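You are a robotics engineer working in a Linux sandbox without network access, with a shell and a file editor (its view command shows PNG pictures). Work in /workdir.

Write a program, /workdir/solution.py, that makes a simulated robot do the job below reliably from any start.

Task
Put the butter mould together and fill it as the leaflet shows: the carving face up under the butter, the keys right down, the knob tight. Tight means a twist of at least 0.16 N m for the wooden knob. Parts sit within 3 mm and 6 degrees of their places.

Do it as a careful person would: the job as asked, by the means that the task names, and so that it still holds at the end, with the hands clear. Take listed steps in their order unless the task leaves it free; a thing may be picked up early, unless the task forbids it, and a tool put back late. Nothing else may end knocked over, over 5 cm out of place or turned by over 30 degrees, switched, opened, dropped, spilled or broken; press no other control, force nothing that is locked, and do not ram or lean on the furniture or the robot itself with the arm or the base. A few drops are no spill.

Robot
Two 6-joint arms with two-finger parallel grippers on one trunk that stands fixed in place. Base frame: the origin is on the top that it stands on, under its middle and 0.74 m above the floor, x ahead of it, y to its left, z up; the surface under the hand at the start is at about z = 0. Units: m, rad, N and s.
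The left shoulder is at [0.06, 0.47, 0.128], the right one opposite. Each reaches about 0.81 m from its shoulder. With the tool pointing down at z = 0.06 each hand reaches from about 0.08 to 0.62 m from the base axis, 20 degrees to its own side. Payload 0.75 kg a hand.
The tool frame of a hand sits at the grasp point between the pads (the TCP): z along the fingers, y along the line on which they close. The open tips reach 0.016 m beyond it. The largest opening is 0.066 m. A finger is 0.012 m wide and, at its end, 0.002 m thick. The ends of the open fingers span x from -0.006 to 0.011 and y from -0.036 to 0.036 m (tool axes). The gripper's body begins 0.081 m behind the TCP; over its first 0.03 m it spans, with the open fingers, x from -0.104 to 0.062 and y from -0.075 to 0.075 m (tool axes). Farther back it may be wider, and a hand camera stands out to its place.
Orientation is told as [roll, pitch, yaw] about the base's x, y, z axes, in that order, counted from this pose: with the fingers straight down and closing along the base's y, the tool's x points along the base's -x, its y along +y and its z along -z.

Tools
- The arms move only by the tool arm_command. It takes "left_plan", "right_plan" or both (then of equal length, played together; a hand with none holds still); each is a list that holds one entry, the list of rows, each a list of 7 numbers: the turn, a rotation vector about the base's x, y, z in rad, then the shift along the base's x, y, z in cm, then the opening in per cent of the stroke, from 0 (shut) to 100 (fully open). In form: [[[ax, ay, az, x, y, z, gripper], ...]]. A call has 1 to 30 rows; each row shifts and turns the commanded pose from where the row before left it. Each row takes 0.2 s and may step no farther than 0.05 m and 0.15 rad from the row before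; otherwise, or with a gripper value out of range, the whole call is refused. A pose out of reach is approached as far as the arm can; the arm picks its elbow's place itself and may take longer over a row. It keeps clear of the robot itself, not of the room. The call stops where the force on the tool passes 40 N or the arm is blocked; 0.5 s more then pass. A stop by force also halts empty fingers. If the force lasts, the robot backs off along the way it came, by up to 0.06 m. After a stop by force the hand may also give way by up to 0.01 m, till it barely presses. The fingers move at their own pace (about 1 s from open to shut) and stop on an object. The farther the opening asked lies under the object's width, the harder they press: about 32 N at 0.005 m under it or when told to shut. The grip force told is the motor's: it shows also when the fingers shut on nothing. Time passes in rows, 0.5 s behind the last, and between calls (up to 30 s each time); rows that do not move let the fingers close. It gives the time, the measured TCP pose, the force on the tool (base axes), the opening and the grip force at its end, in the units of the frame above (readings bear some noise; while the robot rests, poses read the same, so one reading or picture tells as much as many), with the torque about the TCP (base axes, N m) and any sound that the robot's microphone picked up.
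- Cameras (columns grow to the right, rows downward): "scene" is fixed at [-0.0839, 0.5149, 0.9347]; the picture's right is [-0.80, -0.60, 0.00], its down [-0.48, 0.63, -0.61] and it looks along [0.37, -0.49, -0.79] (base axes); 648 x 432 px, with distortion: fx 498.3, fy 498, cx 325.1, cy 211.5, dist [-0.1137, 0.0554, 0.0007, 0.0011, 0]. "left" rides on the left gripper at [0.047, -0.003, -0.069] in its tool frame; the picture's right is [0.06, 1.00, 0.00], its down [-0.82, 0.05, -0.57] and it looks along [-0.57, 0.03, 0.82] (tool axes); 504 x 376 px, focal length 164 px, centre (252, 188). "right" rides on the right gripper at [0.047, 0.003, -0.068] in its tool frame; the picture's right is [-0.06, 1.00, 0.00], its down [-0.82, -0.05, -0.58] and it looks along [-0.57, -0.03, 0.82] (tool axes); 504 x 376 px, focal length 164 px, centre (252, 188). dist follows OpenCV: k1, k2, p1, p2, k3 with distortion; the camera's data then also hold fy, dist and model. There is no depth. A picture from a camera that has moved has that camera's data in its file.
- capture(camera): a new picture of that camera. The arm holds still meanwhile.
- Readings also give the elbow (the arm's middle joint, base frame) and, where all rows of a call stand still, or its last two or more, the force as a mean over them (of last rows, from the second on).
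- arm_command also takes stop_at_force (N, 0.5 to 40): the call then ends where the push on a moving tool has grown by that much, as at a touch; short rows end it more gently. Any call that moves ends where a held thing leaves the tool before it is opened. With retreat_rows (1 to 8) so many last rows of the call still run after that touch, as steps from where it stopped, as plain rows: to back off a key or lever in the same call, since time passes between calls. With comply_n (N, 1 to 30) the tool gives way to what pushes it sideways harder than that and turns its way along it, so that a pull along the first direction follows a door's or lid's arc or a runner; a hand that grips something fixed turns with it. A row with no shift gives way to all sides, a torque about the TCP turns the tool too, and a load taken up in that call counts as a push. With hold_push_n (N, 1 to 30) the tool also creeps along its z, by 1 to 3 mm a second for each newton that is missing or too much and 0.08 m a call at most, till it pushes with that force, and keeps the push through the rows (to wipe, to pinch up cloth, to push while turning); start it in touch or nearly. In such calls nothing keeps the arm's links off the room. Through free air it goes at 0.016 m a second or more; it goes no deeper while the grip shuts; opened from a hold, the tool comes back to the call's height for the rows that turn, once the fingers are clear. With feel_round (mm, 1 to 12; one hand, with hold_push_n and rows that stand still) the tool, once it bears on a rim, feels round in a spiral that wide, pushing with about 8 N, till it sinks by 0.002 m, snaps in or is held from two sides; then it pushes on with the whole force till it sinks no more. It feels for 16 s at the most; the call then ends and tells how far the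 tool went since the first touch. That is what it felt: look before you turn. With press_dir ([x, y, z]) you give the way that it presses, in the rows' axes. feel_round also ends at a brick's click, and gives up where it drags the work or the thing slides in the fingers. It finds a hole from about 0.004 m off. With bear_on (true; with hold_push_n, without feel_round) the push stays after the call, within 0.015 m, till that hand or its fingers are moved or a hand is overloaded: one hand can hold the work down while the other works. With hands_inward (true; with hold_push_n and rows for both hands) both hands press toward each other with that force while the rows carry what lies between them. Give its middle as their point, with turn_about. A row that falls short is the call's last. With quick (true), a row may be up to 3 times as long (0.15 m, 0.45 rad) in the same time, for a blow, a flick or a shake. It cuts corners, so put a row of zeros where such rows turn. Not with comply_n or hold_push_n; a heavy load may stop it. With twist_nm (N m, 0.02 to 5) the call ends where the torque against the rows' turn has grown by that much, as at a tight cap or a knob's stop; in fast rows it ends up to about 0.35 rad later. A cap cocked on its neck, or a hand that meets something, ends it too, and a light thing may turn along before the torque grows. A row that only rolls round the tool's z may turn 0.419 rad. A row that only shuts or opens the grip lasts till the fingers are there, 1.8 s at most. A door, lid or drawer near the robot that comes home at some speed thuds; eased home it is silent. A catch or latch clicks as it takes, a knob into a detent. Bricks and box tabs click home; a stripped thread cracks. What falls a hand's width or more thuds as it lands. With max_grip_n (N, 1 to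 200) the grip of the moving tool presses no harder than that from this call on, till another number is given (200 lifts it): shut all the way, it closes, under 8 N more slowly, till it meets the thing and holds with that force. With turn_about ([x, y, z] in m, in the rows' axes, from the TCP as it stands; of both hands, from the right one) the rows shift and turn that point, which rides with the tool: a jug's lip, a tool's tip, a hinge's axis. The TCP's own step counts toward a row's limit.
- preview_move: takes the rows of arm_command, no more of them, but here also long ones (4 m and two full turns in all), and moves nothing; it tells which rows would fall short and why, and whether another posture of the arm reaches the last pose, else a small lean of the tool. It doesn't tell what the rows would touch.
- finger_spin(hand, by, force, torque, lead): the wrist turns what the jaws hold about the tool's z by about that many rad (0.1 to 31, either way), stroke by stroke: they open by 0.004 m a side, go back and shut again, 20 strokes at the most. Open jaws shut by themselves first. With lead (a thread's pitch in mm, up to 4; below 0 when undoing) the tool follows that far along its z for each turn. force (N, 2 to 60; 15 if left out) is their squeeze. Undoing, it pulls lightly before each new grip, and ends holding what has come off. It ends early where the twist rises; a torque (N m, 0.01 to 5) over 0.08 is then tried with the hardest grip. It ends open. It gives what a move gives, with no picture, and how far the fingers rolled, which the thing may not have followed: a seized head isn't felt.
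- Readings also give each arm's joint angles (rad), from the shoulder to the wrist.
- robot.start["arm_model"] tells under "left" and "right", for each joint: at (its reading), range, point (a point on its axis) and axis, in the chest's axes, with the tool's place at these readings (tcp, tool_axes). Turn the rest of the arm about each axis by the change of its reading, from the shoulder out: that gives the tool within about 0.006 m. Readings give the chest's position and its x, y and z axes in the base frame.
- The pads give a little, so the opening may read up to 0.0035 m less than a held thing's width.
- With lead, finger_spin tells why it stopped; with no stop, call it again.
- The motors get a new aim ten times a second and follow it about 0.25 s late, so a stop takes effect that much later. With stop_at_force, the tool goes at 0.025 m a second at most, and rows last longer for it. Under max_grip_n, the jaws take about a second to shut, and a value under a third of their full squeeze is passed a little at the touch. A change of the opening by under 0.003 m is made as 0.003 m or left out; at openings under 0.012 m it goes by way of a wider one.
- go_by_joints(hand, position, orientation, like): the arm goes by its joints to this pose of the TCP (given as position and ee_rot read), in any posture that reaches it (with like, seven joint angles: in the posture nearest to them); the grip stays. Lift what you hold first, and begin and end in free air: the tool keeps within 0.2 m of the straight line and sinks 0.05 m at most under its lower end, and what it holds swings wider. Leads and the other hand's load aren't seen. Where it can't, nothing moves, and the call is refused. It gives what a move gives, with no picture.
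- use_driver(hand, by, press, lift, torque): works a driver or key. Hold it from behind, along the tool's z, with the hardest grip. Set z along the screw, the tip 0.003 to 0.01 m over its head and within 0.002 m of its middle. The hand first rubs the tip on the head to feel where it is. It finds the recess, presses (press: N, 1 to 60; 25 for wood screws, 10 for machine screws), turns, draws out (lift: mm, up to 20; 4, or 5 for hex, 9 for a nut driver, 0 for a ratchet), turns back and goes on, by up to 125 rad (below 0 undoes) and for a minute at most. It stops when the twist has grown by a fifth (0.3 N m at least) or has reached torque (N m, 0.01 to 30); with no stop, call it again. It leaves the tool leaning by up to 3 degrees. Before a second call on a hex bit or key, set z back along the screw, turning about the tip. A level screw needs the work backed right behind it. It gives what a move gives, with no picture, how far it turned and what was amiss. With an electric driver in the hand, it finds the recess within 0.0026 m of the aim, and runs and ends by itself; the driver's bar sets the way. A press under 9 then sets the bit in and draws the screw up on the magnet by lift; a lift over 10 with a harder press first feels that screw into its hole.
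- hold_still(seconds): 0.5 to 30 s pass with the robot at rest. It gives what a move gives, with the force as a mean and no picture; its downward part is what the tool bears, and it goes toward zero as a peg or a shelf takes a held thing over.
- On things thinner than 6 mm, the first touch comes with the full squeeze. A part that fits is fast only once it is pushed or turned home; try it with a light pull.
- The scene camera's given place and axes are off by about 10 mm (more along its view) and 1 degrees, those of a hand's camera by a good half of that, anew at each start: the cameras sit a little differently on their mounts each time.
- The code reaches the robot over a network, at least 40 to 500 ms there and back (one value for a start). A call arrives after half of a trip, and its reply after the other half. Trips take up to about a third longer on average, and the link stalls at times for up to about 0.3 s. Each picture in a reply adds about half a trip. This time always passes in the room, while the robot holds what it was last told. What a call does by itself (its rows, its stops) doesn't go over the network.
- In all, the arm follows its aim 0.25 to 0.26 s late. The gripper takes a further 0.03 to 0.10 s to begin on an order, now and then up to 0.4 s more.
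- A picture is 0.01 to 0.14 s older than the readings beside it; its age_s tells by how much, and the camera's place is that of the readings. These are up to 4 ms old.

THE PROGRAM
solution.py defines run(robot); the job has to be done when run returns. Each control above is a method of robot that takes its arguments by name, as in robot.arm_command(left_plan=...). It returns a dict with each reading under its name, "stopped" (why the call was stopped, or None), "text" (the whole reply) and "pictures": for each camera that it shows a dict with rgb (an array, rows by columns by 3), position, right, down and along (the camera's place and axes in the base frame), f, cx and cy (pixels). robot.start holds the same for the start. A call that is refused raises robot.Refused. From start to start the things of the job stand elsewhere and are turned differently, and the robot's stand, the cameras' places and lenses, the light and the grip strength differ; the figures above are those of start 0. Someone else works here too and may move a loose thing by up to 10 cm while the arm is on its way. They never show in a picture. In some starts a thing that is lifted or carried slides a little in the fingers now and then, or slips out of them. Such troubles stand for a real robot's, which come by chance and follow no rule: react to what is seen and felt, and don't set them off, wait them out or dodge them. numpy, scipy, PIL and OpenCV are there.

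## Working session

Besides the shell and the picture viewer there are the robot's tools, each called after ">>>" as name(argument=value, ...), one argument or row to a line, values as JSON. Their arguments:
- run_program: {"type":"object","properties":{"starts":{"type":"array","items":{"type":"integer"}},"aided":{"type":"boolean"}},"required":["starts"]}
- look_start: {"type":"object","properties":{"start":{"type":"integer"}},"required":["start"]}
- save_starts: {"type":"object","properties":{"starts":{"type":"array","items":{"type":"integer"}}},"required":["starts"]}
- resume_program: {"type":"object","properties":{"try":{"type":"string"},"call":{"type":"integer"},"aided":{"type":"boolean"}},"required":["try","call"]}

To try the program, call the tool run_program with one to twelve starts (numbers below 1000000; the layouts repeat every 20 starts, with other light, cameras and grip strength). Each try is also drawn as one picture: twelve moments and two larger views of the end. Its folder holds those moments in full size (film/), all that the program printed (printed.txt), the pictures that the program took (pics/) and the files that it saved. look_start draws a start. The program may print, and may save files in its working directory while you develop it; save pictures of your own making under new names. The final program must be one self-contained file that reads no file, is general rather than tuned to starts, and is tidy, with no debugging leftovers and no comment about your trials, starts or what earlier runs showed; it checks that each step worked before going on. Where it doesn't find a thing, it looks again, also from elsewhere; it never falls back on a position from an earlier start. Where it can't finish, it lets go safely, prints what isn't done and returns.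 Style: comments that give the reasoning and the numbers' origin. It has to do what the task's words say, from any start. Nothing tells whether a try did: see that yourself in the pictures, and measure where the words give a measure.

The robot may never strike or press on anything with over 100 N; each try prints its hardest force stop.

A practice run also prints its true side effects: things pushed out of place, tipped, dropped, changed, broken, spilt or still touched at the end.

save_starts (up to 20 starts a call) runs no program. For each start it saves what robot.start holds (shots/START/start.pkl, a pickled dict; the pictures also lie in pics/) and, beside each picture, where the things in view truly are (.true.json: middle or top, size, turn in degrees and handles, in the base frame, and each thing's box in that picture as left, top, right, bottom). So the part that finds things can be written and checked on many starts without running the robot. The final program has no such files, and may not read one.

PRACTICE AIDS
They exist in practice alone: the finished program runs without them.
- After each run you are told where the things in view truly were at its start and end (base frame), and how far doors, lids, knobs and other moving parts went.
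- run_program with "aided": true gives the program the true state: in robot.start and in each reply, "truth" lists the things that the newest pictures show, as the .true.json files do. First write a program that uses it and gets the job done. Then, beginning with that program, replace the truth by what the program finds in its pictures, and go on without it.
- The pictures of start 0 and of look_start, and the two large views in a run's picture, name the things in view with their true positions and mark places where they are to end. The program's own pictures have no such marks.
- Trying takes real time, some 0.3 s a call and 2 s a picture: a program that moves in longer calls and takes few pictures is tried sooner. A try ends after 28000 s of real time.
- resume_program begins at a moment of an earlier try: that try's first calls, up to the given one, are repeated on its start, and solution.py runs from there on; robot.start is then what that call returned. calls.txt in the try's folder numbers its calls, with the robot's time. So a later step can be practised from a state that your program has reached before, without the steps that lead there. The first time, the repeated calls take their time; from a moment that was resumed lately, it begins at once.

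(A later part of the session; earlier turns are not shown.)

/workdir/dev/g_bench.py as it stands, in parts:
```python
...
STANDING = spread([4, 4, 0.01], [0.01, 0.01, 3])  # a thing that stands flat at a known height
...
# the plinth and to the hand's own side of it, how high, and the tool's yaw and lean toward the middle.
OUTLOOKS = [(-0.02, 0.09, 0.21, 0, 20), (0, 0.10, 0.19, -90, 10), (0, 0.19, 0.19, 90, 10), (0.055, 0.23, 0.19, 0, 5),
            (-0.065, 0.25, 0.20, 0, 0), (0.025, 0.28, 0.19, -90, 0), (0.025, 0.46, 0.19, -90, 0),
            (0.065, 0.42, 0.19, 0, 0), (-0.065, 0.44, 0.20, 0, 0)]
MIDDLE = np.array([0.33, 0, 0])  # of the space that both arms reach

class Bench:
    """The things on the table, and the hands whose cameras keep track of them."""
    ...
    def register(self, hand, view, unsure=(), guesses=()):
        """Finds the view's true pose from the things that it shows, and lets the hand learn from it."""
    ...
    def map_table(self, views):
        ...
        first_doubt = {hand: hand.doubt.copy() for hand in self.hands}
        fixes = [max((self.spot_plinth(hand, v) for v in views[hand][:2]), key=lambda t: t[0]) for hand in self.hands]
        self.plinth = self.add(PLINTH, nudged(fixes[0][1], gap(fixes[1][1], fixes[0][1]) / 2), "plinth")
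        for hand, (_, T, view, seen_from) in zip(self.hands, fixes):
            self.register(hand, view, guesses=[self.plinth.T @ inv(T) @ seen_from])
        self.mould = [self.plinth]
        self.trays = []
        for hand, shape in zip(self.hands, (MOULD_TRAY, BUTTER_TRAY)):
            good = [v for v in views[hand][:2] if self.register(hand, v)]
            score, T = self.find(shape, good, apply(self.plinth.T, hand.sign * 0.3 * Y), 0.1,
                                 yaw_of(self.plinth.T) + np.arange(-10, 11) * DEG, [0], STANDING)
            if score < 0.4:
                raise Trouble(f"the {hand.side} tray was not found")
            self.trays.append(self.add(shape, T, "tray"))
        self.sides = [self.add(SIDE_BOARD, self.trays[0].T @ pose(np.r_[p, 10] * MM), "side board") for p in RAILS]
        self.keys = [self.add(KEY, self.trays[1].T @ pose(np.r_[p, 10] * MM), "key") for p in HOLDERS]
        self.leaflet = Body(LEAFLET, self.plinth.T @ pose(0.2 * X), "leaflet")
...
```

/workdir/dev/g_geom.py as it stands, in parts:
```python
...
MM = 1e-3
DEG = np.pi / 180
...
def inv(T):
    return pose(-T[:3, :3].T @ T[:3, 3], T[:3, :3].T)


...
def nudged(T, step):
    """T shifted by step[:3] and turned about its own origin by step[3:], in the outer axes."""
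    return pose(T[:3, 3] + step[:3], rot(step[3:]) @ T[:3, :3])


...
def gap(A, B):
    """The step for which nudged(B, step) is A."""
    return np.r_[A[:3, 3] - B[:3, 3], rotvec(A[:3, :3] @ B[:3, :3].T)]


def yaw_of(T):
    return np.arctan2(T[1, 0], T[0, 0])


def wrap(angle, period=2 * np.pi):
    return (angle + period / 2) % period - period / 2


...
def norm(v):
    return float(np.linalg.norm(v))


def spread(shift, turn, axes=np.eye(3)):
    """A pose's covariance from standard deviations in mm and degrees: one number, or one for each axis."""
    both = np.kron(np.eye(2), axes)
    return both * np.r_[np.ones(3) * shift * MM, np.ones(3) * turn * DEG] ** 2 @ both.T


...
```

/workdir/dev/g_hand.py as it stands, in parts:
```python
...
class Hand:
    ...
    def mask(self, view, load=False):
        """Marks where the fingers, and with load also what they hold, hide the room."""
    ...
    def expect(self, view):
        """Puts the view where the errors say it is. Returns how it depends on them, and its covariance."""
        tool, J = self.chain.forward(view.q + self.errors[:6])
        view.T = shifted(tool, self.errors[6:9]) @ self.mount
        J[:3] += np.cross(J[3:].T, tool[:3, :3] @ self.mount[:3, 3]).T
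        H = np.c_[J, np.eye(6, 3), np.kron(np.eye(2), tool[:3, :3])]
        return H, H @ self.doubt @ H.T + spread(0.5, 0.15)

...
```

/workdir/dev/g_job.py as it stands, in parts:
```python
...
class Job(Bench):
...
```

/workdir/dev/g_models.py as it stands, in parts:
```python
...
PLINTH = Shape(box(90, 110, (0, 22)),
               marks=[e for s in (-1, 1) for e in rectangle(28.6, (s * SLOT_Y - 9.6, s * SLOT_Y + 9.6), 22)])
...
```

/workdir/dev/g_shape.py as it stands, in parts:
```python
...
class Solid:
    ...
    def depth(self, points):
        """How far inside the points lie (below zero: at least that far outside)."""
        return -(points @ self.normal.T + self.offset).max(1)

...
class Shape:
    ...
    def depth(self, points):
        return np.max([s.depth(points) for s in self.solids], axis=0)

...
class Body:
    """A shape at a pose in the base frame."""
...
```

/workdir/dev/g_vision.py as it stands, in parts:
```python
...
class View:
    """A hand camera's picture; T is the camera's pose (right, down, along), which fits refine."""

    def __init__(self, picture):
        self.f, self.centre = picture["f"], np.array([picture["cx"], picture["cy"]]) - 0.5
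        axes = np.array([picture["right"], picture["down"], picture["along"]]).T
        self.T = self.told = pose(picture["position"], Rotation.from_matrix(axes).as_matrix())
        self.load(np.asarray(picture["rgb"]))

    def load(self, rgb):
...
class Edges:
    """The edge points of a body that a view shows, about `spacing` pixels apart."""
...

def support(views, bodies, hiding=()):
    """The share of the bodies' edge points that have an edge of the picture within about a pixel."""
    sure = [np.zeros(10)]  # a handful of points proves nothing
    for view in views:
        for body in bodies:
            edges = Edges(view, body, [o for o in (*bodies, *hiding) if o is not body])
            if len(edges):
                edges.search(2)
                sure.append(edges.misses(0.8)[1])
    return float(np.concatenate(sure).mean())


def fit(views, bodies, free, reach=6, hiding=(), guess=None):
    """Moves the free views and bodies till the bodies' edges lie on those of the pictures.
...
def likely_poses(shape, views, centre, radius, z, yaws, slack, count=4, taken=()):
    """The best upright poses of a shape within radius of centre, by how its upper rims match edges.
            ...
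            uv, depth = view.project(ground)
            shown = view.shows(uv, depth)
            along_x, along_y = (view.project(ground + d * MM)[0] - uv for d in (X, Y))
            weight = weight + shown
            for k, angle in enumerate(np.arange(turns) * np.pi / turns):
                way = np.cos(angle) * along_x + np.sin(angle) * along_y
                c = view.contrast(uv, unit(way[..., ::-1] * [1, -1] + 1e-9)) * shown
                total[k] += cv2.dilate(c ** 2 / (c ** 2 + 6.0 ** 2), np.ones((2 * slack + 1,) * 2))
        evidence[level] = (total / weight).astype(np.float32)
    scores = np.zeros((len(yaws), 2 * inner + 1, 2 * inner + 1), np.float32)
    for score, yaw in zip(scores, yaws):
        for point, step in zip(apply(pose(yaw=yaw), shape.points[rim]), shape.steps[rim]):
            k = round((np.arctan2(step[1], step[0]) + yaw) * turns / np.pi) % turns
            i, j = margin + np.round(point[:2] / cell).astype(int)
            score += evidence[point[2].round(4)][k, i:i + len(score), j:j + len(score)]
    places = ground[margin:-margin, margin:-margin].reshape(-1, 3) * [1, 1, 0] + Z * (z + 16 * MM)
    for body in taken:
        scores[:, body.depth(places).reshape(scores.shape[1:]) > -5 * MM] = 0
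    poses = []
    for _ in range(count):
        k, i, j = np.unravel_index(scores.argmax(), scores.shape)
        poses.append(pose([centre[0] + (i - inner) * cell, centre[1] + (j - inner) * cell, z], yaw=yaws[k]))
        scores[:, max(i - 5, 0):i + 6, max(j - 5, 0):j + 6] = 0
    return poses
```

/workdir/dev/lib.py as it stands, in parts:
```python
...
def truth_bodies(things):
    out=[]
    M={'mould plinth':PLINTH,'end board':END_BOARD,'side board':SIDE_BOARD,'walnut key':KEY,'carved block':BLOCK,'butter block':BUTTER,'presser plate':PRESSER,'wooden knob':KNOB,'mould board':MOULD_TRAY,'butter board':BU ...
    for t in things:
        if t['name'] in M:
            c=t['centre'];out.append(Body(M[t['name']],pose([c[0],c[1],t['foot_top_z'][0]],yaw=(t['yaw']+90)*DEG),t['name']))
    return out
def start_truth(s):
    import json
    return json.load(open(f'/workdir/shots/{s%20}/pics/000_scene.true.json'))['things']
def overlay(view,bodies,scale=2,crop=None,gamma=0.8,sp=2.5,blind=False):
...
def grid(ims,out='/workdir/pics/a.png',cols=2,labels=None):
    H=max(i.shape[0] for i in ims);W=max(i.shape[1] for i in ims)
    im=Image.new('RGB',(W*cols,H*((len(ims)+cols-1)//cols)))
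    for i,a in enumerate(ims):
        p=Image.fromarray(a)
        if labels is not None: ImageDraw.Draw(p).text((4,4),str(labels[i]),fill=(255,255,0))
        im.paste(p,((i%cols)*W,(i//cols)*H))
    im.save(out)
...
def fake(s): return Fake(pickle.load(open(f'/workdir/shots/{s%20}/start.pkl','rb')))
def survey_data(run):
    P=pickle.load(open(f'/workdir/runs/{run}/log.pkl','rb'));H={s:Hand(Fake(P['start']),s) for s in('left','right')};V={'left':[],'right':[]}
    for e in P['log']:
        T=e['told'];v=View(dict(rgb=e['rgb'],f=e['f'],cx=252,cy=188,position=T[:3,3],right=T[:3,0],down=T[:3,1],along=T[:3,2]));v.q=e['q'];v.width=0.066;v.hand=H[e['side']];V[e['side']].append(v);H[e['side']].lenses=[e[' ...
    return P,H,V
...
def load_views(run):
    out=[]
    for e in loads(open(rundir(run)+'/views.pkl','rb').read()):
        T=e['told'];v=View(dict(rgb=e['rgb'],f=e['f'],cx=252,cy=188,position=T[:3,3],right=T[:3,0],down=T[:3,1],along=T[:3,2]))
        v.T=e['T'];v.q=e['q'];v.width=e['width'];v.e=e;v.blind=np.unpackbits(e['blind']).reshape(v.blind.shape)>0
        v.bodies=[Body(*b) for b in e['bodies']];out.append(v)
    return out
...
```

```bash
cd /workdir; python3 - <<'E'
p='dev/g_bench.py';s=open(p).read()
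a=s.index("OUTLOOKS = [");b=s.index("MIDDLE =")
s=s[:a]+'''OUTLOOKS = [(-0.02, 0.09, 0.21, 0, 20), (0, 0.10, 0.19, -90, 10), (0.025, 0.28, 0.19, -90, 0),
            (-0.065, 0.25, 0.20, 0, 0), (0.055, 0.23, 0.19, 0, 5), (0, 0.19, 0.19, 90, 10),
            (0.065, 0.42, 0.19, 0, 0), (0.025, 0.46, 0.19, -90, 0), (-0.065, 0.44, 0.20, 0, 0)]
'''+s[b:]
s=s.replace("good = [v for v in views[hand][:2] if self.register(hand, v)]","good = [v for v in views[hand][:5] if self.register(hand, v)]")
open(p,'w').write(s)
E
cat > dev/t10.py <<'E'
exec(open('/workdir/dev/lib.py').read())
import time
for run in sys.argv[1:]:
    s=int(run.split('start')[1]);V=[v for v in load_views(run) if 'glance' in v.e['label']][-18:];t=time.time()
    B=Job(fake(s));views={}
    for h in B.hands:
        views[h]=[v for v in V if v.e['side']==h.side];h.lenses=[views[h][-1].e['lens']]
        if run<'015': views[h]=[views[h][i] for i in (0,1,5,4,3,2,7,6,8)]
    try: B.map_table(views)
    except Trouble as e: print(s,e);continue
    TB=truth_bodies(start_truth(s));A=TB[0].T@inv(B.plinth.T)
    o=f'{s} {time.time()-t:.0f}s plinth {gap(B.plinth.T,TB[0].T)[[0,1,5]]*1000} views {np.min([v.score for v in V]):.2f} {np.median([v.score for v in V]):.2f} leaf {(A@B.leaflet.T)[:2,3]*1000-[0,TB[0].T[1,3]*1000]}\n  '
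    for b in B.bodies[1:3]+B.bodies[-6:]:
        T=A@b.T;tb=min([t for t in TB if t.shape is b.shape],key=lambda t:norm(t.T[:3,3]-T[:3,3]));d=(T[:3,3]-tb.T[:3,3])*1000
        o+=f" {b.name[:4]} {getattr(b,'score',0):.2f} {d[0]:.1f},{d[1]:.1f},{d[2]:.1f},{wrap(yaw_of(T)-yaw_of(tb.T),np.pi)/DEG:.1f}°"
    print(o,flush=True)
E
export OMP_NUM_THREADS=1; (python3 dev/t10.py 014_start1 014_start15 > /tmp/a.txt &  python3 dev/t10.py 014_start9 > /tmp/b.txt; wait); cat /tmp/a.txt /tmp/b.txt; head -30 runs/014_start9/log.txt
```

```text
1 the right tray was not found
15 the left tray was not found
9 the left tray was not found
[0 0s] ===== 0 survey
[1 5s] travel l [ 2.35 -2.02 -6.11] [ 0.97 -0.17 -0.  ] q2 2.07 F [6.0, -0.3, 3.9] 
[2 9s] travel r [ 0.62  1.2  -2.79] [-0.69  0.29 -0.  ] q2 2.09 F [5.6, 1.2, 5.0] 
[3 13s] travel l [6.71 5.63 4.94] [-0.29  0.29 -0.17] q2 1.51 F [-3.5, 5.9, -2.3] 
[5 17s] travel l [ 2.28 -1.46  4.29] [ 0.17  0.11 -0.17] q2 1.18 F [-4.6, 5.6, -2.1] 
[7 23s] travel l [0.77 2.28 0.99] [-0.71 -1.87  0.1 ] q2 0.91 F [-7.1, 10.5, -3.5] 
[10 34s] travel l [-4.   -1.92 11.31] [-2.21  1.47 -0.24] q2 1.42 F [7.0, -8.0, 2.6] 
[12 40s] travel l [-1.66 -0.89 -0.38] [ 1.82 -0.4  -0.12] q2 1.31 F [-5.5, 4.5, -1.6] 
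[14 43s] travel l [-1.89 -0.3  -1.68] [-0.29  0.4   0.11] q2 1.63 F [5.7, -6.7, 0.3] 
[16 48s] travel l [ 0.7  -1.93  0.47] [-0.4  -2.01 -0.11] q2 1.49 F [-6.8, 6.2, -2.8] 
[18 52s] travel l [-3.62 -2.35 -0.71] [-0.12 -0.63  0.47] q2 1.85 F [6.3, -2.3, 2.8] 
[20 58s] travel l [1.27 1.62 0.48] [0.52 1.6  0.18] q2 1.71 F [-5.9, 1.9, -2.0] 
[22 61s] travel l [-1.38 -1.53 -5.14] [ 0.23  1.09 -0.28] q2 2.06 F [6.2, -3.5, 2.3] 
[24 64s] travel l [-0.78  0.33 -3.38] [ 0.4   0.29 -0.23] q2 2.08 F [5.0, -0.4, 2.2] 
[25 68s] travel r [ 4.98 -1.73  6.58] [ 0.81 -0.    0.52] q2 1.76 F [-6.1, -5.6, -2.5] 
[27 74s] travel r [-0.55 -0.24 -0.5 ] [-0.43 -1.47 -0.45] q2 1.64 F [-5.2, -4.0, -3.0] 
[30 85s] travel r [-4.41 -0.99 -3.55] [1.57 1.59 0.04] q2 1.83 F [6.5, 3.8, 2.8] 
[32 90s] travel r [-1.22  2.33  2.95] [-1.19 -0.23  0.29] q2 1.72 F [-6.6, -1.6, -3.3] 
[34 93s] travel r [ 0.86  1.69 -5.97] [-0.4   0.57 -0.4 ] q2 2.03 F [6.0, 3.3, 3.0] 
[36 99s] travel r [0.97 0.17 0.42] [-0.4  -1.49  0.27] q2 1.84 F [-5.9, -0.7, -2.2] 
[38 103s] travel r [-2.93  2.12 -1.61] [ 0.11 -0.52 -0.01] q2 1.86 F [6.3, -0.1, 1.2] 
[40 108s] travel r [-0.3  -0.1   1.48] [-0.    1.49 -0.23] q2 1.79 F [-6.3, -0.2, -1.9] 
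[42 112s] travel r [-1.45  2.28 -4.85] [0.4  0.97 0.4 ] q2 2.11 F [6.6, -0.8, 2.7] 
[44 114s] travel r [ 0.34  1.88 -1.85] [0.   0.92 0.4 ] q2 2.09 F [1.9, -1.3, -3.7] 
[44 114s] Traceback (most recent call last):
  File "solution.py", line 1118, in run
    note('=====', i, name); t = time.process_time(); step()
                                                     ~~~~^^
  File "solution.py", line 840, in survey
    self.map_table(views)
```

```bash
cd /workdir; cat > /tmp/v.py <<'E'
exec(open('/workdir/dev/lib.py').read())
run=sys.argv[1];s=int(run.split('start')[1]);V=[v for v in load_views(run) if 'glance' in v.e['label']][-18:]
B=Job(fake(s));views={}
for h in B.hands:
    views[h]=[v for v in V if v.e['side']==h.side];h.lenses=[views[h][-1].e['lens']]
    if run<'015': views[h]=[views[h][i] for i in (0,1,5,4,3,2,7,6,8)]
f0=Bench.find
def find(self,*a,**k):
    r=f0(self,*a,**k);print('find',len(a[1]),r[0]);return r
Bench.find=find
try: B.map_table(views)
except Trouble as e: print(e)
ims=[]
for h in B.hands:
    print([getattr(v,'score',0) for v in views[h]],h.errors*1000)
    ims+=[overlay(v,B.bodies,0.98) for v in views[h][:4]]
grid(ims,cols=4)
E
OMP_NUM_THREADS=1 python3 /tmp/v.py 014_start15
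```

```text
find 1 0.2737754145107987
the left tray was not found
[0.44867181519804616, 0.42674588989621154, 0.4729381720473171, 0.5051009260793302, 0.4411566759046479, 0, 0, 0, 0] [-33.99   4.78   2.78  -2.72  -8.04  15.6    5.74  -0.73  -1.17  -4.28   2.51  10.62 -18.99  -4.2    5.65]
[0.6760241192361657, 0, 0, 0, 0, 0, 0, 0, 0] [ 14.12   5.58   6.35  -4.04 -23.53 -12.47  -3.38  -9.29  -2.94   5.49   2.63  -8.2   -8.54  -2.53   3.36]
```

View /workdir/pics/a.png

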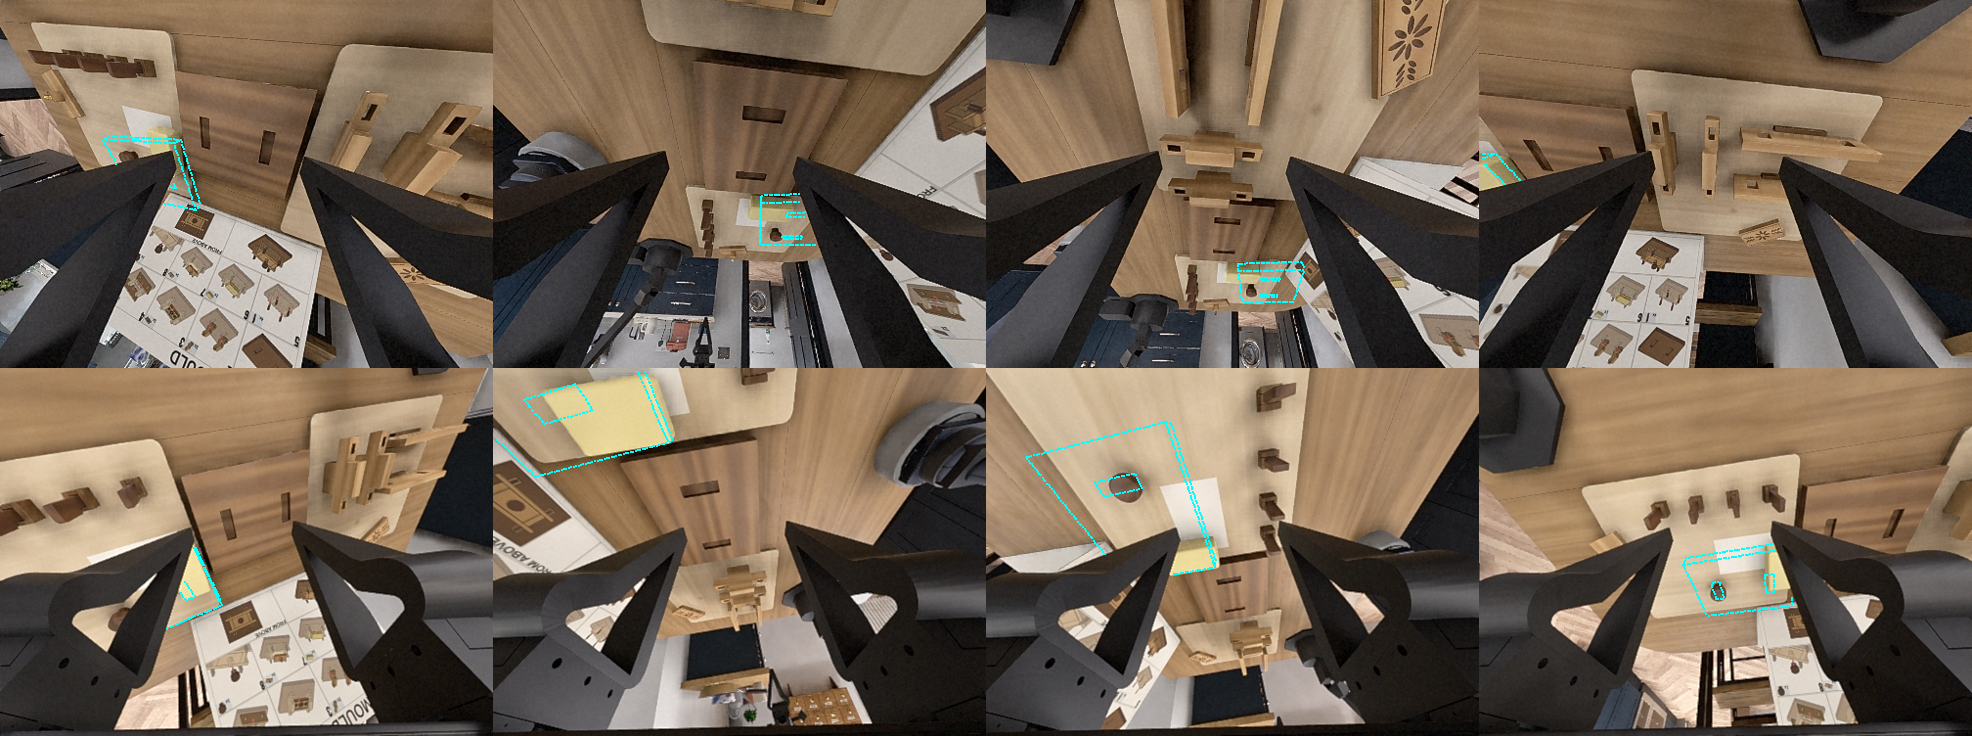

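```bash
cd /workdir; python3 - <<'E'
p='dev/g_vision.py';s=open(p).read()
s=s.replace('''    """A hand camera's picture; T is''','''    """A picture; T is''')
s=s.replace('''        self.load(np.asarray(picture["rgb"]))
''','''        rgb = np.asarray(picture["rgb"])
        if picture.get("dist") is not None:
            lens = np.array([[self.f, 0, self.centre[0]], [0, self.f, self.centre[1]], [0, 0, 1]])
            rgb = cv2.undistort(rgb, lens, np.array(picture["dist"], float))
        self.load(rgb)
''')
open(p,'w').write(s)
E
cat > /tmp/v.py <<'E'
exec(open('/workdir/dev/lib.py').read())
ims=[]
for s in range(20):
    st=fake(s).start;pic=st['pictures']['scene']
    if s==0: print({k:v for k,v in pic.items() if k!='rgb'});print(st['pictures']['left'].keys())
    view=View(pic);TB=truth_bodies(start_truth(s));tries=[]
    for T in likely_poses(PLINTH,[view],MIDDLE,0.2,0,np.arange(-20,21,4)*DEG,1):
        view.T=view.told;body=Body(PLINTH,T)
        fit([view],[body],{view:spread(12,1),body:STANDING*4},5)
        tries.append((round(support([view],[body]),2),len(Edges(view,body)),gap(body.T,TB[0].T)[[0,1,5]]*1000,overlay(view,[body],0.6)))
    print(s,*[f'{t[0]} {t[1]} {t[2].round(0)}' for t in tries],sep='  ');ims.append(max(tries,key=lambda t:t[0])[3])
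grid(ims,cols=5)
E
OMP_NUM_THREADS=1 python3 /tmp/v.py
```

```text
{'position': array([-0.08,  0.51,  0.93]), 'right': array([-0.8, -0.6,  0. ]), 'down': array([-0.48,  0.63, -0.61]), 'along': array([ 0.37, -0.49, -0.79]), 'f': 498.3, 'cx': 325.1, 'cy': 211.5, 'fy': 498.0, 'dist': array([-0.11,  0.06,  0.  ,  0.  ,  0.  ]), 'model': 'radial', 'age_s': 0.1}
dict_keys(['position', 'right', 'down', 'along', 'f', 'cx', 'cy', 'age_s', 'rgb'])
0  0.69 238 [ -4.  -9. -13.]  0.64 236 [ 12. -11. -64.]  0.59 240 [-16.  -9. -18.]  0.69 238 [-4.  3. -7.]
1  0.47 107 [  -6. -181.  387.]  0.46 108 [ -11. -167.  319.]  0.43 109 [  18. -195.  -25.]  0.45 106 [   2. -199.  361.]
2  0.62 118 [-13.  39.  22.]  0.54 109 [  59. -175.  137.]  0.61 119 [-25.  36.  19.]  0.61 119 [-15.  50.  19.]
3  0.71 252 [ 11.  -8. -30.]  0.71 252 [  2.  -8. -35.]  0.62 252 [ 22. -11. -27.]  0.56 259 [-26. -11. -20.]
4  0.48 188 [139. 139.  60.]  0.55 152 [ 149. -167.  -25.]  0.49 196 [136. 160.  21.]  0.6 152 [ 153. -138.   25.]
5  0.71 153 [-20. -15. -28.]  0.66 154 [-33. -16. -24.]  0.71 152 [ -9. -18. -33.]  0.66 154 [-32. -26. -26.]
6  0.44 154 [ -29.   11. -112.]  0.38 156 [ -27.   -4. -213.]  0.46 152 [10. 30. 18.]  0.38 169 [  19. -184.   -4.]
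7  0.61 153 [-17.   0.  -6.]  0.51 144 [-72. 223. -23.]  0.52 154 [-31.   1.  10.]  0.42 136 [ 69. 225. -22.]
8  0.65 123 [20. 25. 35.]  0.67 122 [32. 25. 43.]  0.46 133 [ -16. -204.  269.]  0.42 134 [ -31. -208.  154.]
9  0.6 154 [ 5. 49. -4.]  0.61 154 [16. 52. -3.]  0.61 155 [-9. 50. 13.]  0.61 154 [ 8. 39. -7.]
10  0.78 233 [ 23. -19. -17.]  0.78 233 [ 13. -16. -10.]  0.64 233 [  5. -16.  23.]  0.62 226 [ 42. -15.  15.]
11  0.77 272 [ -0.  -6. -15.]  0.66 273 [ 8. -8. -7.]  0.61 275 [-22.  -5.  -4.]  0.59 276 [-31.  -8. -23.]
12  0.48 164 [-34.  22.  -2.]  0.42 153 [ -90. -196.   -4.]  0.38 150 [  -1. -195.    1.]  0.37 151 [ -17. -193.   62.]
13  0.61 151 [-30.  -3.   1.]  0.6 152 [-41.  -5.   0.]  0.61 151 [-18.  -3.   6.]  0.44 139 [ -49. -217.  183.]
14  0.57 200 [17. 12. -3.]  0.39 225 [-35. 253. -55.]  0.52 200 [ 27.  13. -73.]  0.55 201 [  6.  13. -41.]
15  0.54 210 [-14.  -3.  26.]  0.53 210 [-4. -1. 50.]  0.42 207 [ 86.  14. -16.]  0.45 206 [99. 10.  6.]
16  0.7 266 [ -3. -17.  28.]  0.62 268 [  2. -13. -70.]  0.57 268 [-15. -13.  94.]  0.47 266 [ 18. -16.  14.]
17  0.7 117 [-38.  -1. -11.]  0.69 117 [-49.  -0. -13.]  0.64 119 [-55.  14.  15.]  0.69 117 [-35.   9. -11.]
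18  0.7 220 [  7.   7. -12.]  0.61 222 [-13.   3. -21.]  0.49 224 [18.  5. 99.]  0.59 221 [-20.   6. -15.]
19  0.49 201 [13. 17.  9.]  0.49 185 [-36. 241.  15.]  0.49 186 [-35. 231.  12.]  0.45 186 [-30. 192.  49.]
```

View /workdir/pics/a.png

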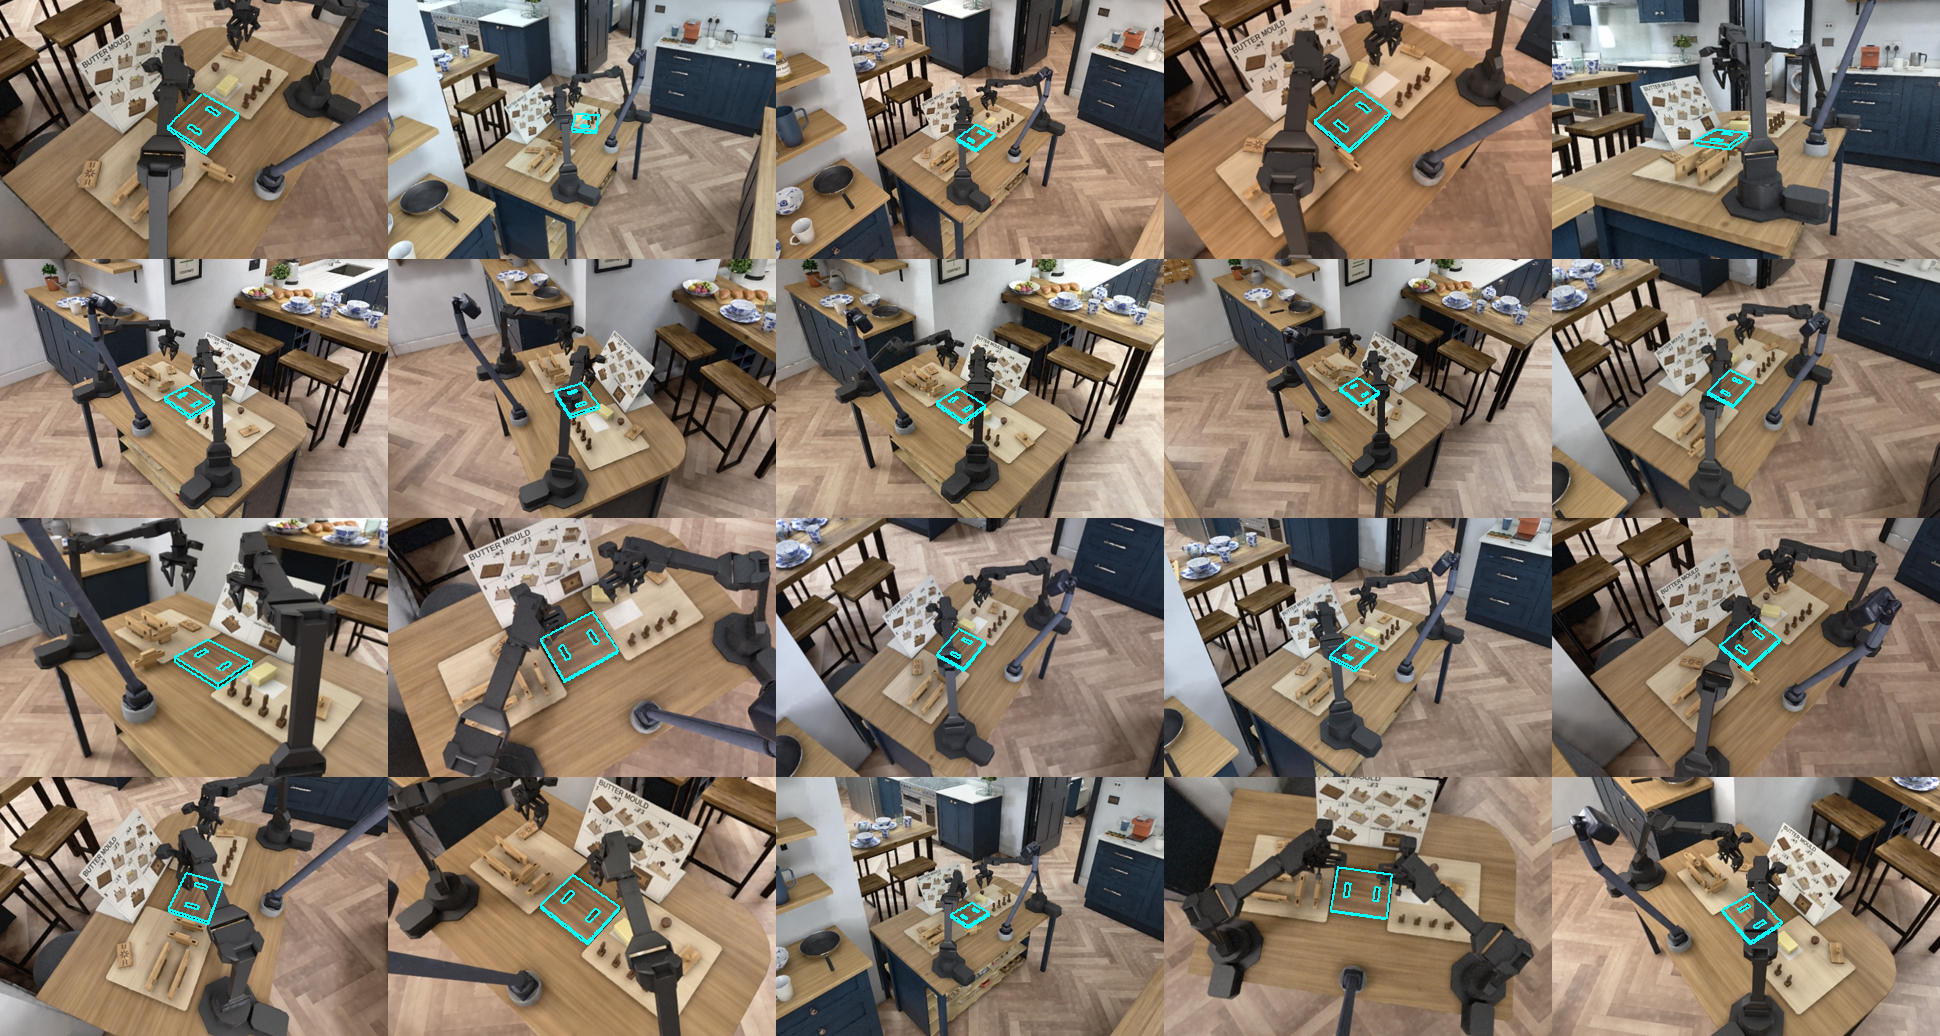

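```bash
cd /workdir; python3 - <<'E'
p='dev/g_vision.py';s=open(p).read()
s=s.replace('''    """A picture; T is''','''    """A hand camera's picture; T is''')
s=s.replace('''        rgb = np.asarray(picture["rgb"])
        if picture.get("dist") is not None:
            lens = np.array([[self.f, 0, self.centre[0]], [0, self.f, self.centre[1]], [0, 0, 1]])
            rgb = cv2.undistort(rgb, lens, np.array(picture["dist"], float))
        self.load(rgb)
''','''        self.load(np.asarray(picture["rgb"]))
''')
s=s.replace("def support(views, bodies, hiding=()):","def support(views, bodies, hiding=(), few=10):")
s=s.replace("    sure = [np.zeros(10)]  # a handful of points proves nothing","    sure = [np.zeros(few)]  # a few points prove nothing")
s=s.replace("""        evidence[level] = (total / weight).astype(np.float32)
""","""        # Clutter has edges of all directions, so only what stands out from the others counts.
        evidence[level] = ((total - CL * total.mean(0)) / weight).astype(np.float32)
""")
s=s.replace("scores[:, body.depth(places).reshape(scores.shape[1:]) > -5 * MM] = 0","scores[:, body.depth(places).reshape(scores.shape[1:]) > -5 * MM] = -np.inf")
s=s.replace("max(j - 5, 0):j + 6] = 0","max(j - 5, 0):j + 6] = -np.inf")
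open(p,'w').write(s)
E
cat > /tmp/v.py <<'E'
exec(open('/workdir/dev/lib.py').read())
CL=float(sys.argv[1])
D=[]
for s in (0,1,3,5,7,9):
    P,H,V=survey_data(f'013_start{s}')
    for k in H:
        for v in (V[k][2],V[k][3]): H[k].mask(v);D.append((s,H[k],v))
for s in (1,9,15):
    B=Job(fake(s));V=[v for v in load_views(f'014_start{s}')][-18:]
    for h in B.hands:
        for v in [v for v in V if v.e['side']==h.side][:2]: h.lenses=[v.e['lens']];D.append((s,h,v))
for s,hand,view in D:
    TB=truth_bodies(start_truth(s));expected=hand.expect(view)[1];told=view.T;tries=[]
    for T in likely_poses(PLINTH,[view],MIDDLE,0.2,0,np.arange(-20,21,5)*DEG,3,6):
        view.T,body=told,Body(PLINTH,T)
        fit([view],[body],{view:expected,body:STANDING*100},16)
        tries.append(f'{support([view],[body],few=60):.2f}/{norm(gap(body.T,TB[0].T)[:2])*1000:3.0f}')
    print(s,hand.side[0],*tries)
E
export OMP_NUM_THREADS=1; (python3 /tmp/v.py 0 > /tmp/a.txt &  python3 /tmp/v.py 1 > /tmp/b.txt; wait); paste /tmp/a.txt /tmp/b.txt
```

```text
0 l 0.41/231 0.37/208 0.70/  7 0.35/197 0.33/191 0.34/308	0 l 0.41/231 0.37/208 0.34/308 0.32/293 0.70/  7 0.33/169
0 l 0.61/ 10 0.61/ 11 0.61/  9 0.61/  7 0.61/ 14 0.61/  6	0 l 0.61/ 10 0.61/  8 0.61/ 12 0.61/ 12 0.61/  7 0.61/ 14
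0 r 0.72/  6 0.57/ 24 0.72/  9 0.72/  4 0.39/ 81 0.72/  4	0 r 0.57/ 24 0.57/ 24 0.72/  8 0.72/  4 0.72/  6 0.39/ 65
0 r 0.74/  4 0.54/ 24 0.54/ 26 0.55/  9 0.39/193 0.51/ 29	0 r 0.74/  3 0.74/  5 0.74/  4 0.74/  6 0.55/ 21 0.51/ 29
1 l 0.73/ 20 0.50/ 24 0.30/179 0.73/ 21 0.51/ 20 0.28/169	1 l 0.73/ 20 0.50/ 32 0.51/ 21 0.73/ 20 0.47/ 29 0.73/ 22
1 l 0.55/ 31 0.63/ 12 0.43/  4 0.32/259 0.47/ 23 0.32/257	1 l 0.63/  9 0.63/  8 0.56/ 29 0.63/ 11 0.42/ 26 0.36/ 29
1 r 0.46/231 0.36/198 0.75/ 17 0.30/168 0.36/198 0.31/173	1 r 0.75/ 17 0.31/173 0.36/245 0.32/192 0.27/253 0.24/233
1 r 0.66/ 17 0.45/ 16 0.31/219 0.28/182 0.49/ 19 0.16/ 70	1 r 0.45/ 16 0.16/ 70 0.66/ 17 0.23/ 37 0.23/ 77 0.49/ 20
3 l 0.24/159 0.26/183 0.26/168 0.22/176 0.24/198 0.20/155	3 l 0.23/163 0.27/171 0.22/176 0.24/158 0.21/208 0.19/157
3 l 0.31/250 0.34/156 0.69/  1 0.25/154 0.26/240 0.28/231	3 l 0.30/174 0.24/243 0.69/  1 0.28/221 0.31/249 0.22/155
3 r 0.22/157 0.24/152 0.27/239 0.70/  9 0.42/164 0.22/184	3 r 0.22/157 0.70/  8 0.27/239 0.42/165 0.55/ 41 0.20/167
3 r 0.54/ 10 0.64/  6 0.51/ 20 0.30/239 0.51/ 20 0.23/180	3 r 0.64/  8 0.52/ 18 0.51/ 20 0.64/  6 0.64/  5 0.31/ 34
5 l 0.29/215 0.30/198 0.24/139 0.75/  6 0.28/175 0.28/174	5 l 0.30/198 0.75/  6 0.29/215 0.28/175 0.24/139 0.28/174
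5 l 0.38/225 0.36/207 0.30/169 0.27/135 0.28/131 0.40/237	5 l 0.38/225 0.36/207 0.38/242 0.30/169 0.42/253 0.29/254
5 r 0.24/155 0.37/296 0.27/195 0.73/  6 0.33/281 0.30/194	5 r 0.26/182 0.37/212 0.36/225 0.24/155 0.27/204 0.35/245
5 r 0.25/195 0.21/176 0.27/206 0.28/164 0.24/261 0.25/207	5 r 0.52/  8 0.25/ 90 0.50/  4 0.35/ 25 0.23/ 24 0.21/ 87
7 l 0.58/ 16 0.39/ 50 0.19/ 95 0.53/ 26 0.49/ 20 0.35/231	7 l 0.58/ 16 0.57/ 14 0.27/ 26 0.53/ 26 0.18/ 91 0.49/ 19
7 l 0.64/ 10 0.64/ 11 0.64/ 12 0.64/  9 0.21/298 0.28/122	7 l 0.64/ 11 0.64/  9 0.64/ 12 0.64/ 11 0.39/221 0.64/ 10
7 r 0.33/255 0.25/251 0.32/235 0.34/258 0.24/277 0.31/277	7 r 0.26/247 0.32/262 0.34/253 0.31/277 0.30/265 0.22/262
7 r 0.73/  7 0.73/  6 0.34/286 0.23/246 0.22/117 0.22/131	7 r 0.73/  6 0.34/286 0.31/275 0.31/199 0.21/115 0.26/177
9 l 0.51/ 10 0.37/ 36 0.36/251 0.48/ 18 0.31/230 0.46/ 69	9 l 0.45/ 41 0.36/ 42 0.40/ 36 0.46/ 67 0.40/ 99 0.40/101
9 l 0.61/ 17 0.34/230 0.35/228 0.35/174 0.28/229 0.61/ 16	9 l 0.61/ 17 0.61/ 18 0.61/ 19 0.61/ 12 0.61/ 16 0.61/ 15
9 r 0.71/  8 0.25/188 0.23/196 0.28/190 0.20/121 0.29/170	9 r 0.28/182 0.71/  8 0.23/196 0.30/163 0.20/121 0.24/178
9 r 0.73/ 10 0.37/257 0.31/233 0.34/170 0.27/162 0.21/ 93	9 r 0.73/ 10 0.26/307 0.29/230 0.28/235 0.38/232 0.22/257
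1 l 0.74/ 16 0.41/ 93 0.74/ 13 0.74/ 14 0.40/107 0.49/ 31	1 l 0.74/ 16 0.74/ 14 0.49/ 31 0.74/ 12 0.74/ 14 0.40/104
1 l 0.68/ 10 0.51/  7 0.41/ 56 0.42/ 55 0.37/273 0.58/ 19	1 l 0.68/ 10 0.51/  7 0.36/ 22 0.42/ 56 0.22/183 0.25/206
1 r 0.32/218 0.73/ 22 0.30/199 0.29/234 0.32/230 0.42/104	1 r 0.73/ 20 0.73/ 23 0.73/ 22 0.36/164 0.50/ 33 0.40/ 68
1 r 0.74/ 13 0.29/187 0.30/206 0.31/209 0.35/183 0.45/ 97	1 r 0.74/ 13 0.74/ 16 0.30/187 0.20/ 89 0.24/159 0.47/ 28
9 l 0.61/  3 0.61/  3 0.55/ 47 0.24/238 0.71/  6 0.55/ 47	9 l 0.71/  7 0.55/ 47 0.71/  7 0.61/  4 0.55/ 47 0.71/  6
9 l 0.65/ 17 0.65/ 15 0.65/ 17 0.45/ 14 0.38/186 0.65/ 15	9 l 0.65/ 17 0.65/ 17 0.45/ 14 0.65/ 15 0.51/ 29 0.51/ 28
9 r 0.53/ 55 0.69/ 12 0.69/ 10 0.22/266 0.36/101 0.31/112	9 r 0.53/ 55 0.69/ 12 0.53/ 55 0.37/ 64 0.69/ 10 0.36/101
9 r 0.47/ 15 0.46/ 17 0.31/312 0.23/140 0.27/326 0.31/222	9 r 0.47/ 15 0.28/200 0.26/288 0.31/312 0.28/205 0.26/215
15 l 0.37/298 0.28/285 0.27/304 0.29/261 0.27/236 0.28/266	15 l 0.37/301 0.29/286 0.32/301 0.36/302 0.30/228 0.39/322
15 l 0.27/204 0.28/225 0.25/167 0.26/240 0.31/224 0.26/230	15 l 0.31/224 0.24/158 0.26/240 0.28/225 0.29/197 0.68/  5
15 r 0.49/231 0.34/264 0.36/266 0.49/237 0.36/237 0.49/229	15 r 0.50/229 0.49/237 0.36/265 0.42/238 0.39/200 0.38/195
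15 r 0.31/150 0.50/ 43 0.20/151 0.35/146 0.28/ 45 0.20/159	15 r 0.50/ 43 0.30/150 0.24/161 0.51/ 44 0.23/147 0.31/150
```

```bash
cd /workdir; cat > /tmp/v.py <<'E'
exec(open('/workdir/dev/lib.py').read())
import time
CL=float(sys.argv[1]);SL=int(sys.argv[2]);RAD=float(sys.argv[3])
D=[]
for s in (3,5,7,9):
    P,H,V=survey_data(f'013_start{s}')
    for k in H:
        for v in (V[k][2],V[k][3]): H[k].mask(v);D.append((s,H[k],v))
for s in (9,15):
    B=Job(fake(s));V=[v for v in load_views(f'014_start{s}')][-18:]
    for h in B.hands:
        for v in [v for v in V if v.e['side']==h.side][:2]: h.lenses=[v.e['lens']];D.append((s,h,v))
t0=time.time()
for s,hand,view in D:
    TB=truth_bodies(start_truth(s));expected=hand.expect(view)[1];told=view.T;tries=[]
    for a in (0,-4,4):
      for b in (0,-4,4):
        view.T=g=nudged(told,np.r_[0,0,0,a,b,0]*DEG)
        T=likely_poses(PLINTH,[view],MIDDLE,RAD,0,np.arange(-15,16,3)*DEG,SL,1)[0]
        view.T,body=told,Body(PLINTH,T)
        fit([view],[body],{view:expected,body:STANDING*100},12,guess={view:g})
        tries.append(f'{support([view],[body],few=60):.2f}/{norm(gap(body.T,TB[0].T)[:2])*1000:3.0f}')
    print(s,hand.side[0],*tries)
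print(time.time()-t0)
E
export OMP_NUM_THREADS=1; (python3 /tmp/v.py 1 1 0.2 > /tmp/a.txt &  python3 /tmp/v.py 1 2 0.14 > /tmp/b.txt; wait); paste /tmp/a.txt /tmp/b.txt
```

```text
3 l 0.71/ 18 0.71/ 15 0.71/ 21 0.71/ 17 0.52/ 55 0.71/ 22 0.52/ 59 0.52/ 55 0.29/149	3 l 0.52/ 58 0.51/ 55 0.51/ 63 0.71/ 17 0.51/ 56 0.71/ 22 0.24/145 0.28/162 0.30/146
3 l 0.69/  1 0.69/  4 0.69/  5 0.69/  5 0.69/  4 0.69/  8 0.69/  1 0.69/  4 0.69/  3	3 l 0.69/  1 0.34/159 0.69/  5 0.69/  5 0.31/171 0.69/  8 0.47/ 11 0.36/156 0.47/ 13
3 r 0.70/  8 0.70/ 10 0.55/ 45 0.70/ 10 0.55/ 36 0.45/182 0.70/  5 0.70/  6 0.70/  8	3 r 0.70/  8 0.55/ 37 0.55/ 46 0.55/ 40 0.55/ 36 0.55/ 44 0.55/ 42 0.55/ 39 0.70/  8
3 r 0.64/  7 0.64/  5 0.64/ 12 0.64/  3 0.64/  4 0.29/ 44 0.64/ 11 0.64/  9 0.64/ 14	3 r 0.64/  8 0.64/  5 0.64/ 11 0.32/ 39 0.48/ 80 0.44/ 41 0.64/ 11 0.64/  8 0.64/ 15
5 l 0.75/  7 0.75/ 10 0.75/  7 0.75/  5 0.75/  8 0.75/  5 0.75/ 11 0.75/ 13 0.75/ 10	5 l 0.75/  7 0.75/ 10 0.75/  7 0.75/  5 0.52/ 38 0.75/  5 0.75/ 10 0.75/ 13 0.28/176
5 l 0.62/  6 0.62/  6 0.62/  7 0.62/  3 0.62/  3 0.62/  6 0.52/  7 0.62/  8 0.51/ 11	5 l 0.62/  5 0.30/181 0.62/  8 0.62/  3 0.32/210 0.62/  7 0.52/  8 0.54/ 17 0.51/ 11
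5 r 0.73/  6 0.73/  6 0.73/  9 0.73/  9 0.73/  9 0.73/ 10 0.73/  6 0.49/ 55 0.35/206	5 r 0.73/  6 0.73/  6 0.73/  9 0.73/  9 0.73/  9 0.73/ 11 0.50/ 23 0.51/ 22 0.62/ 11
5 r 0.62/  6 0.52/ 11 0.62/  9 0.62/  7 0.62/  7 0.62/  8 0.62/  7 0.62/  3 0.62/ 11	5 r 0.28/163 0.62/  3 0.62/  9 0.62/  7 0.62/  7 0.62/  9 0.62/  7 0.47/ 67 0.28/162
7 l 0.65/ 14 0.65/ 11 0.65/ 19 0.65/ 18 0.37/143 0.65/ 23 0.65/ 11 0.65/  7 0.49/ 11	7 l 0.58/ 15 0.65/ 10 0.57/ 19 0.65/ 20 0.65/ 14 0.65/ 24 0.65/ 12 0.65/  7 0.65/ 16
7 l 0.63/ 10 0.63/ 10 0.63/ 12 0.63/  8 0.63/  6 0.63/ 10 0.63/ 13 0.63/ 16 0.63/ 14	7 l 0.63/ 10 0.63/ 10 0.63/ 13 0.63/  7 0.63/  7 0.64/ 10 0.63/ 13 0.64/ 15 0.64/ 15
7 r 0.75/  7 0.75/ 10 0.75/  3 0.75/  9 0.75/ 13 0.75/  6 0.75/  6 0.75/  9 0.75/  3	7 r 0.75/  7 0.75/ 10 0.75/  2 0.75/  9 0.75/ 13 0.32/221 0.75/  5 0.75/  9 0.75/  3
7 r 0.73/  7 0.73/  7 0.73/  8 0.73/  9 0.73/ 10 0.73/  9 0.73/  5 0.73/  5 0.73/  8	7 r 0.73/  6 0.73/  7 0.73/  8 0.73/  9 0.73/ 10 0.73/ 10 0.73/  5 0.73/  4 0.73/  8
9 l 0.51/ 11 0.51/ 13 0.51/  8 0.36/ 65 0.39/ 33 0.37/ 62 0.62/  7 0.63/  6 0.63/ 11	9 l 0.51/ 10 0.51/ 13 0.51/  9 0.45/ 82 0.40/ 33 0.34/ 62 0.63/  8 0.50/ 14 0.55/ 15
9 l 0.61/ 16 0.60/ 19 0.61/ 16 0.47/ 33 0.48/ 28 0.47/ 37 0.61/ 19 0.61/ 21 0.61/ 18	9 l 0.60/ 16 0.61/ 18 0.60/ 16 0.47/ 33 0.48/ 30 0.47/ 37 0.60/ 19 0.61/ 21 0.60/ 18
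9 r 0.71/  9 0.71/  5 0.71/ 12 0.71/  8 0.71/  6 0.71/ 11 0.71/ 10 0.71/  7 0.71/ 14	9 r 0.71/  8 0.71/  5 0.71/ 12 0.71/  8 0.71/  5 0.71/ 11 0.71/ 10 0.71/  6 0.71/ 14
9 r 0.73/ 10 0.73/ 11 0.73/  9 0.73/ 12 0.73/ 14 0.73/ 12 0.73/  7 0.37/253 0.73/  8	9 r 0.73/  9 0.73/ 11 0.73/  9 0.73/ 12 0.73/ 14 0.73/ 12 0.73/  7 0.73/  8 0.73/  8
9 l 0.61/  3 0.71/  6 0.71/ 11 0.71/  8 0.48/ 17 0.46/ 34 0.71/  9 0.71/  8 0.71/ 11	9 l 0.71/  7 0.71/  6 0.71/ 11 0.71/  7 0.48/ 17 0.61/  9 0.71/  9 0.71/  8 0.71/ 11
9 l 0.65/ 18 0.65/ 19 0.65/ 17 0.62/ 33 0.47/ 48 0.62/ 31 0.65/ 20 0.65/ 22 0.65/ 19	9 l 0.65/ 18 0.65/ 18 0.65/ 17 0.62/ 33 0.65/ 16 0.62/ 31 0.65/ 20 0.65/ 22 0.65/ 19
9 r 0.69/ 12 0.69/ 10 0.69/ 15 0.69/ 13 0.69/ 11 0.69/ 15 0.69/ 12 0.69/  9 0.69/ 15	9 r 0.69/ 12 0.69/ 10 0.69/ 15 0.69/ 13 0.69/ 11 0.53/ 57 0.54/ 65 0.69/  8 0.69/ 15
9 r 0.71/  7 0.71/  8 0.71/  8 0.46/ 20 0.56/ 45 0.46/ 16 0.71/  5 0.71/  4 0.71/  7	9 r 0.46/ 15 0.46/ 19 0.46/ 13 0.46/ 20 0.46/ 24 0.46/ 16 0.46/ 10 0.46/ 15 0.71/  7
15 l 0.69/  8 0.69/  6 0.69/ 12 0.69/  9 0.33/198 0.36/195 0.69/ 10 0.69/  7 0.69/ 12	15 l 0.69/  8 0.69/  5 0.69/ 13 0.69/  9 0.48/ 13 0.69/ 13 0.69/ 10 0.69/  8 0.69/ 12
15 l 0.69/  5 0.69/  5 0.68/  7 0.68/  3 0.68/  2 0.29/216 0.28/239 0.55/ 56 0.28/193	15 l 0.69/  5 0.68/  5 0.68/  7 0.26/203 0.28/ 58 0.26/195 0.31/135 0.55/ 56 0.27/186
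15 r 0.51/224 0.70/  6 0.50/224 0.50/232 0.35/268 0.49/231 0.70/ 10 0.70/  9 0.50/221	15 r 0.39/199 0.70/  6 0.38/198 0.38/205 0.39/208 0.39/202 0.50/223 0.51/223 0.51/220
15 r 0.51/ 46 0.51/ 46 0.28/ 68 0.27/ 52 0.50/ 20 0.54/ 51 0.49/ 26 0.49/ 23 0.49/ 32	15 r 0.49/ 21 0.51/ 43 0.25/146 0.47/ 51 0.36/ 27 0.28/ 61 0.51/ 42 0.49/ 22 0.50/ 31
58.836204290390015	41.344337701797485
```

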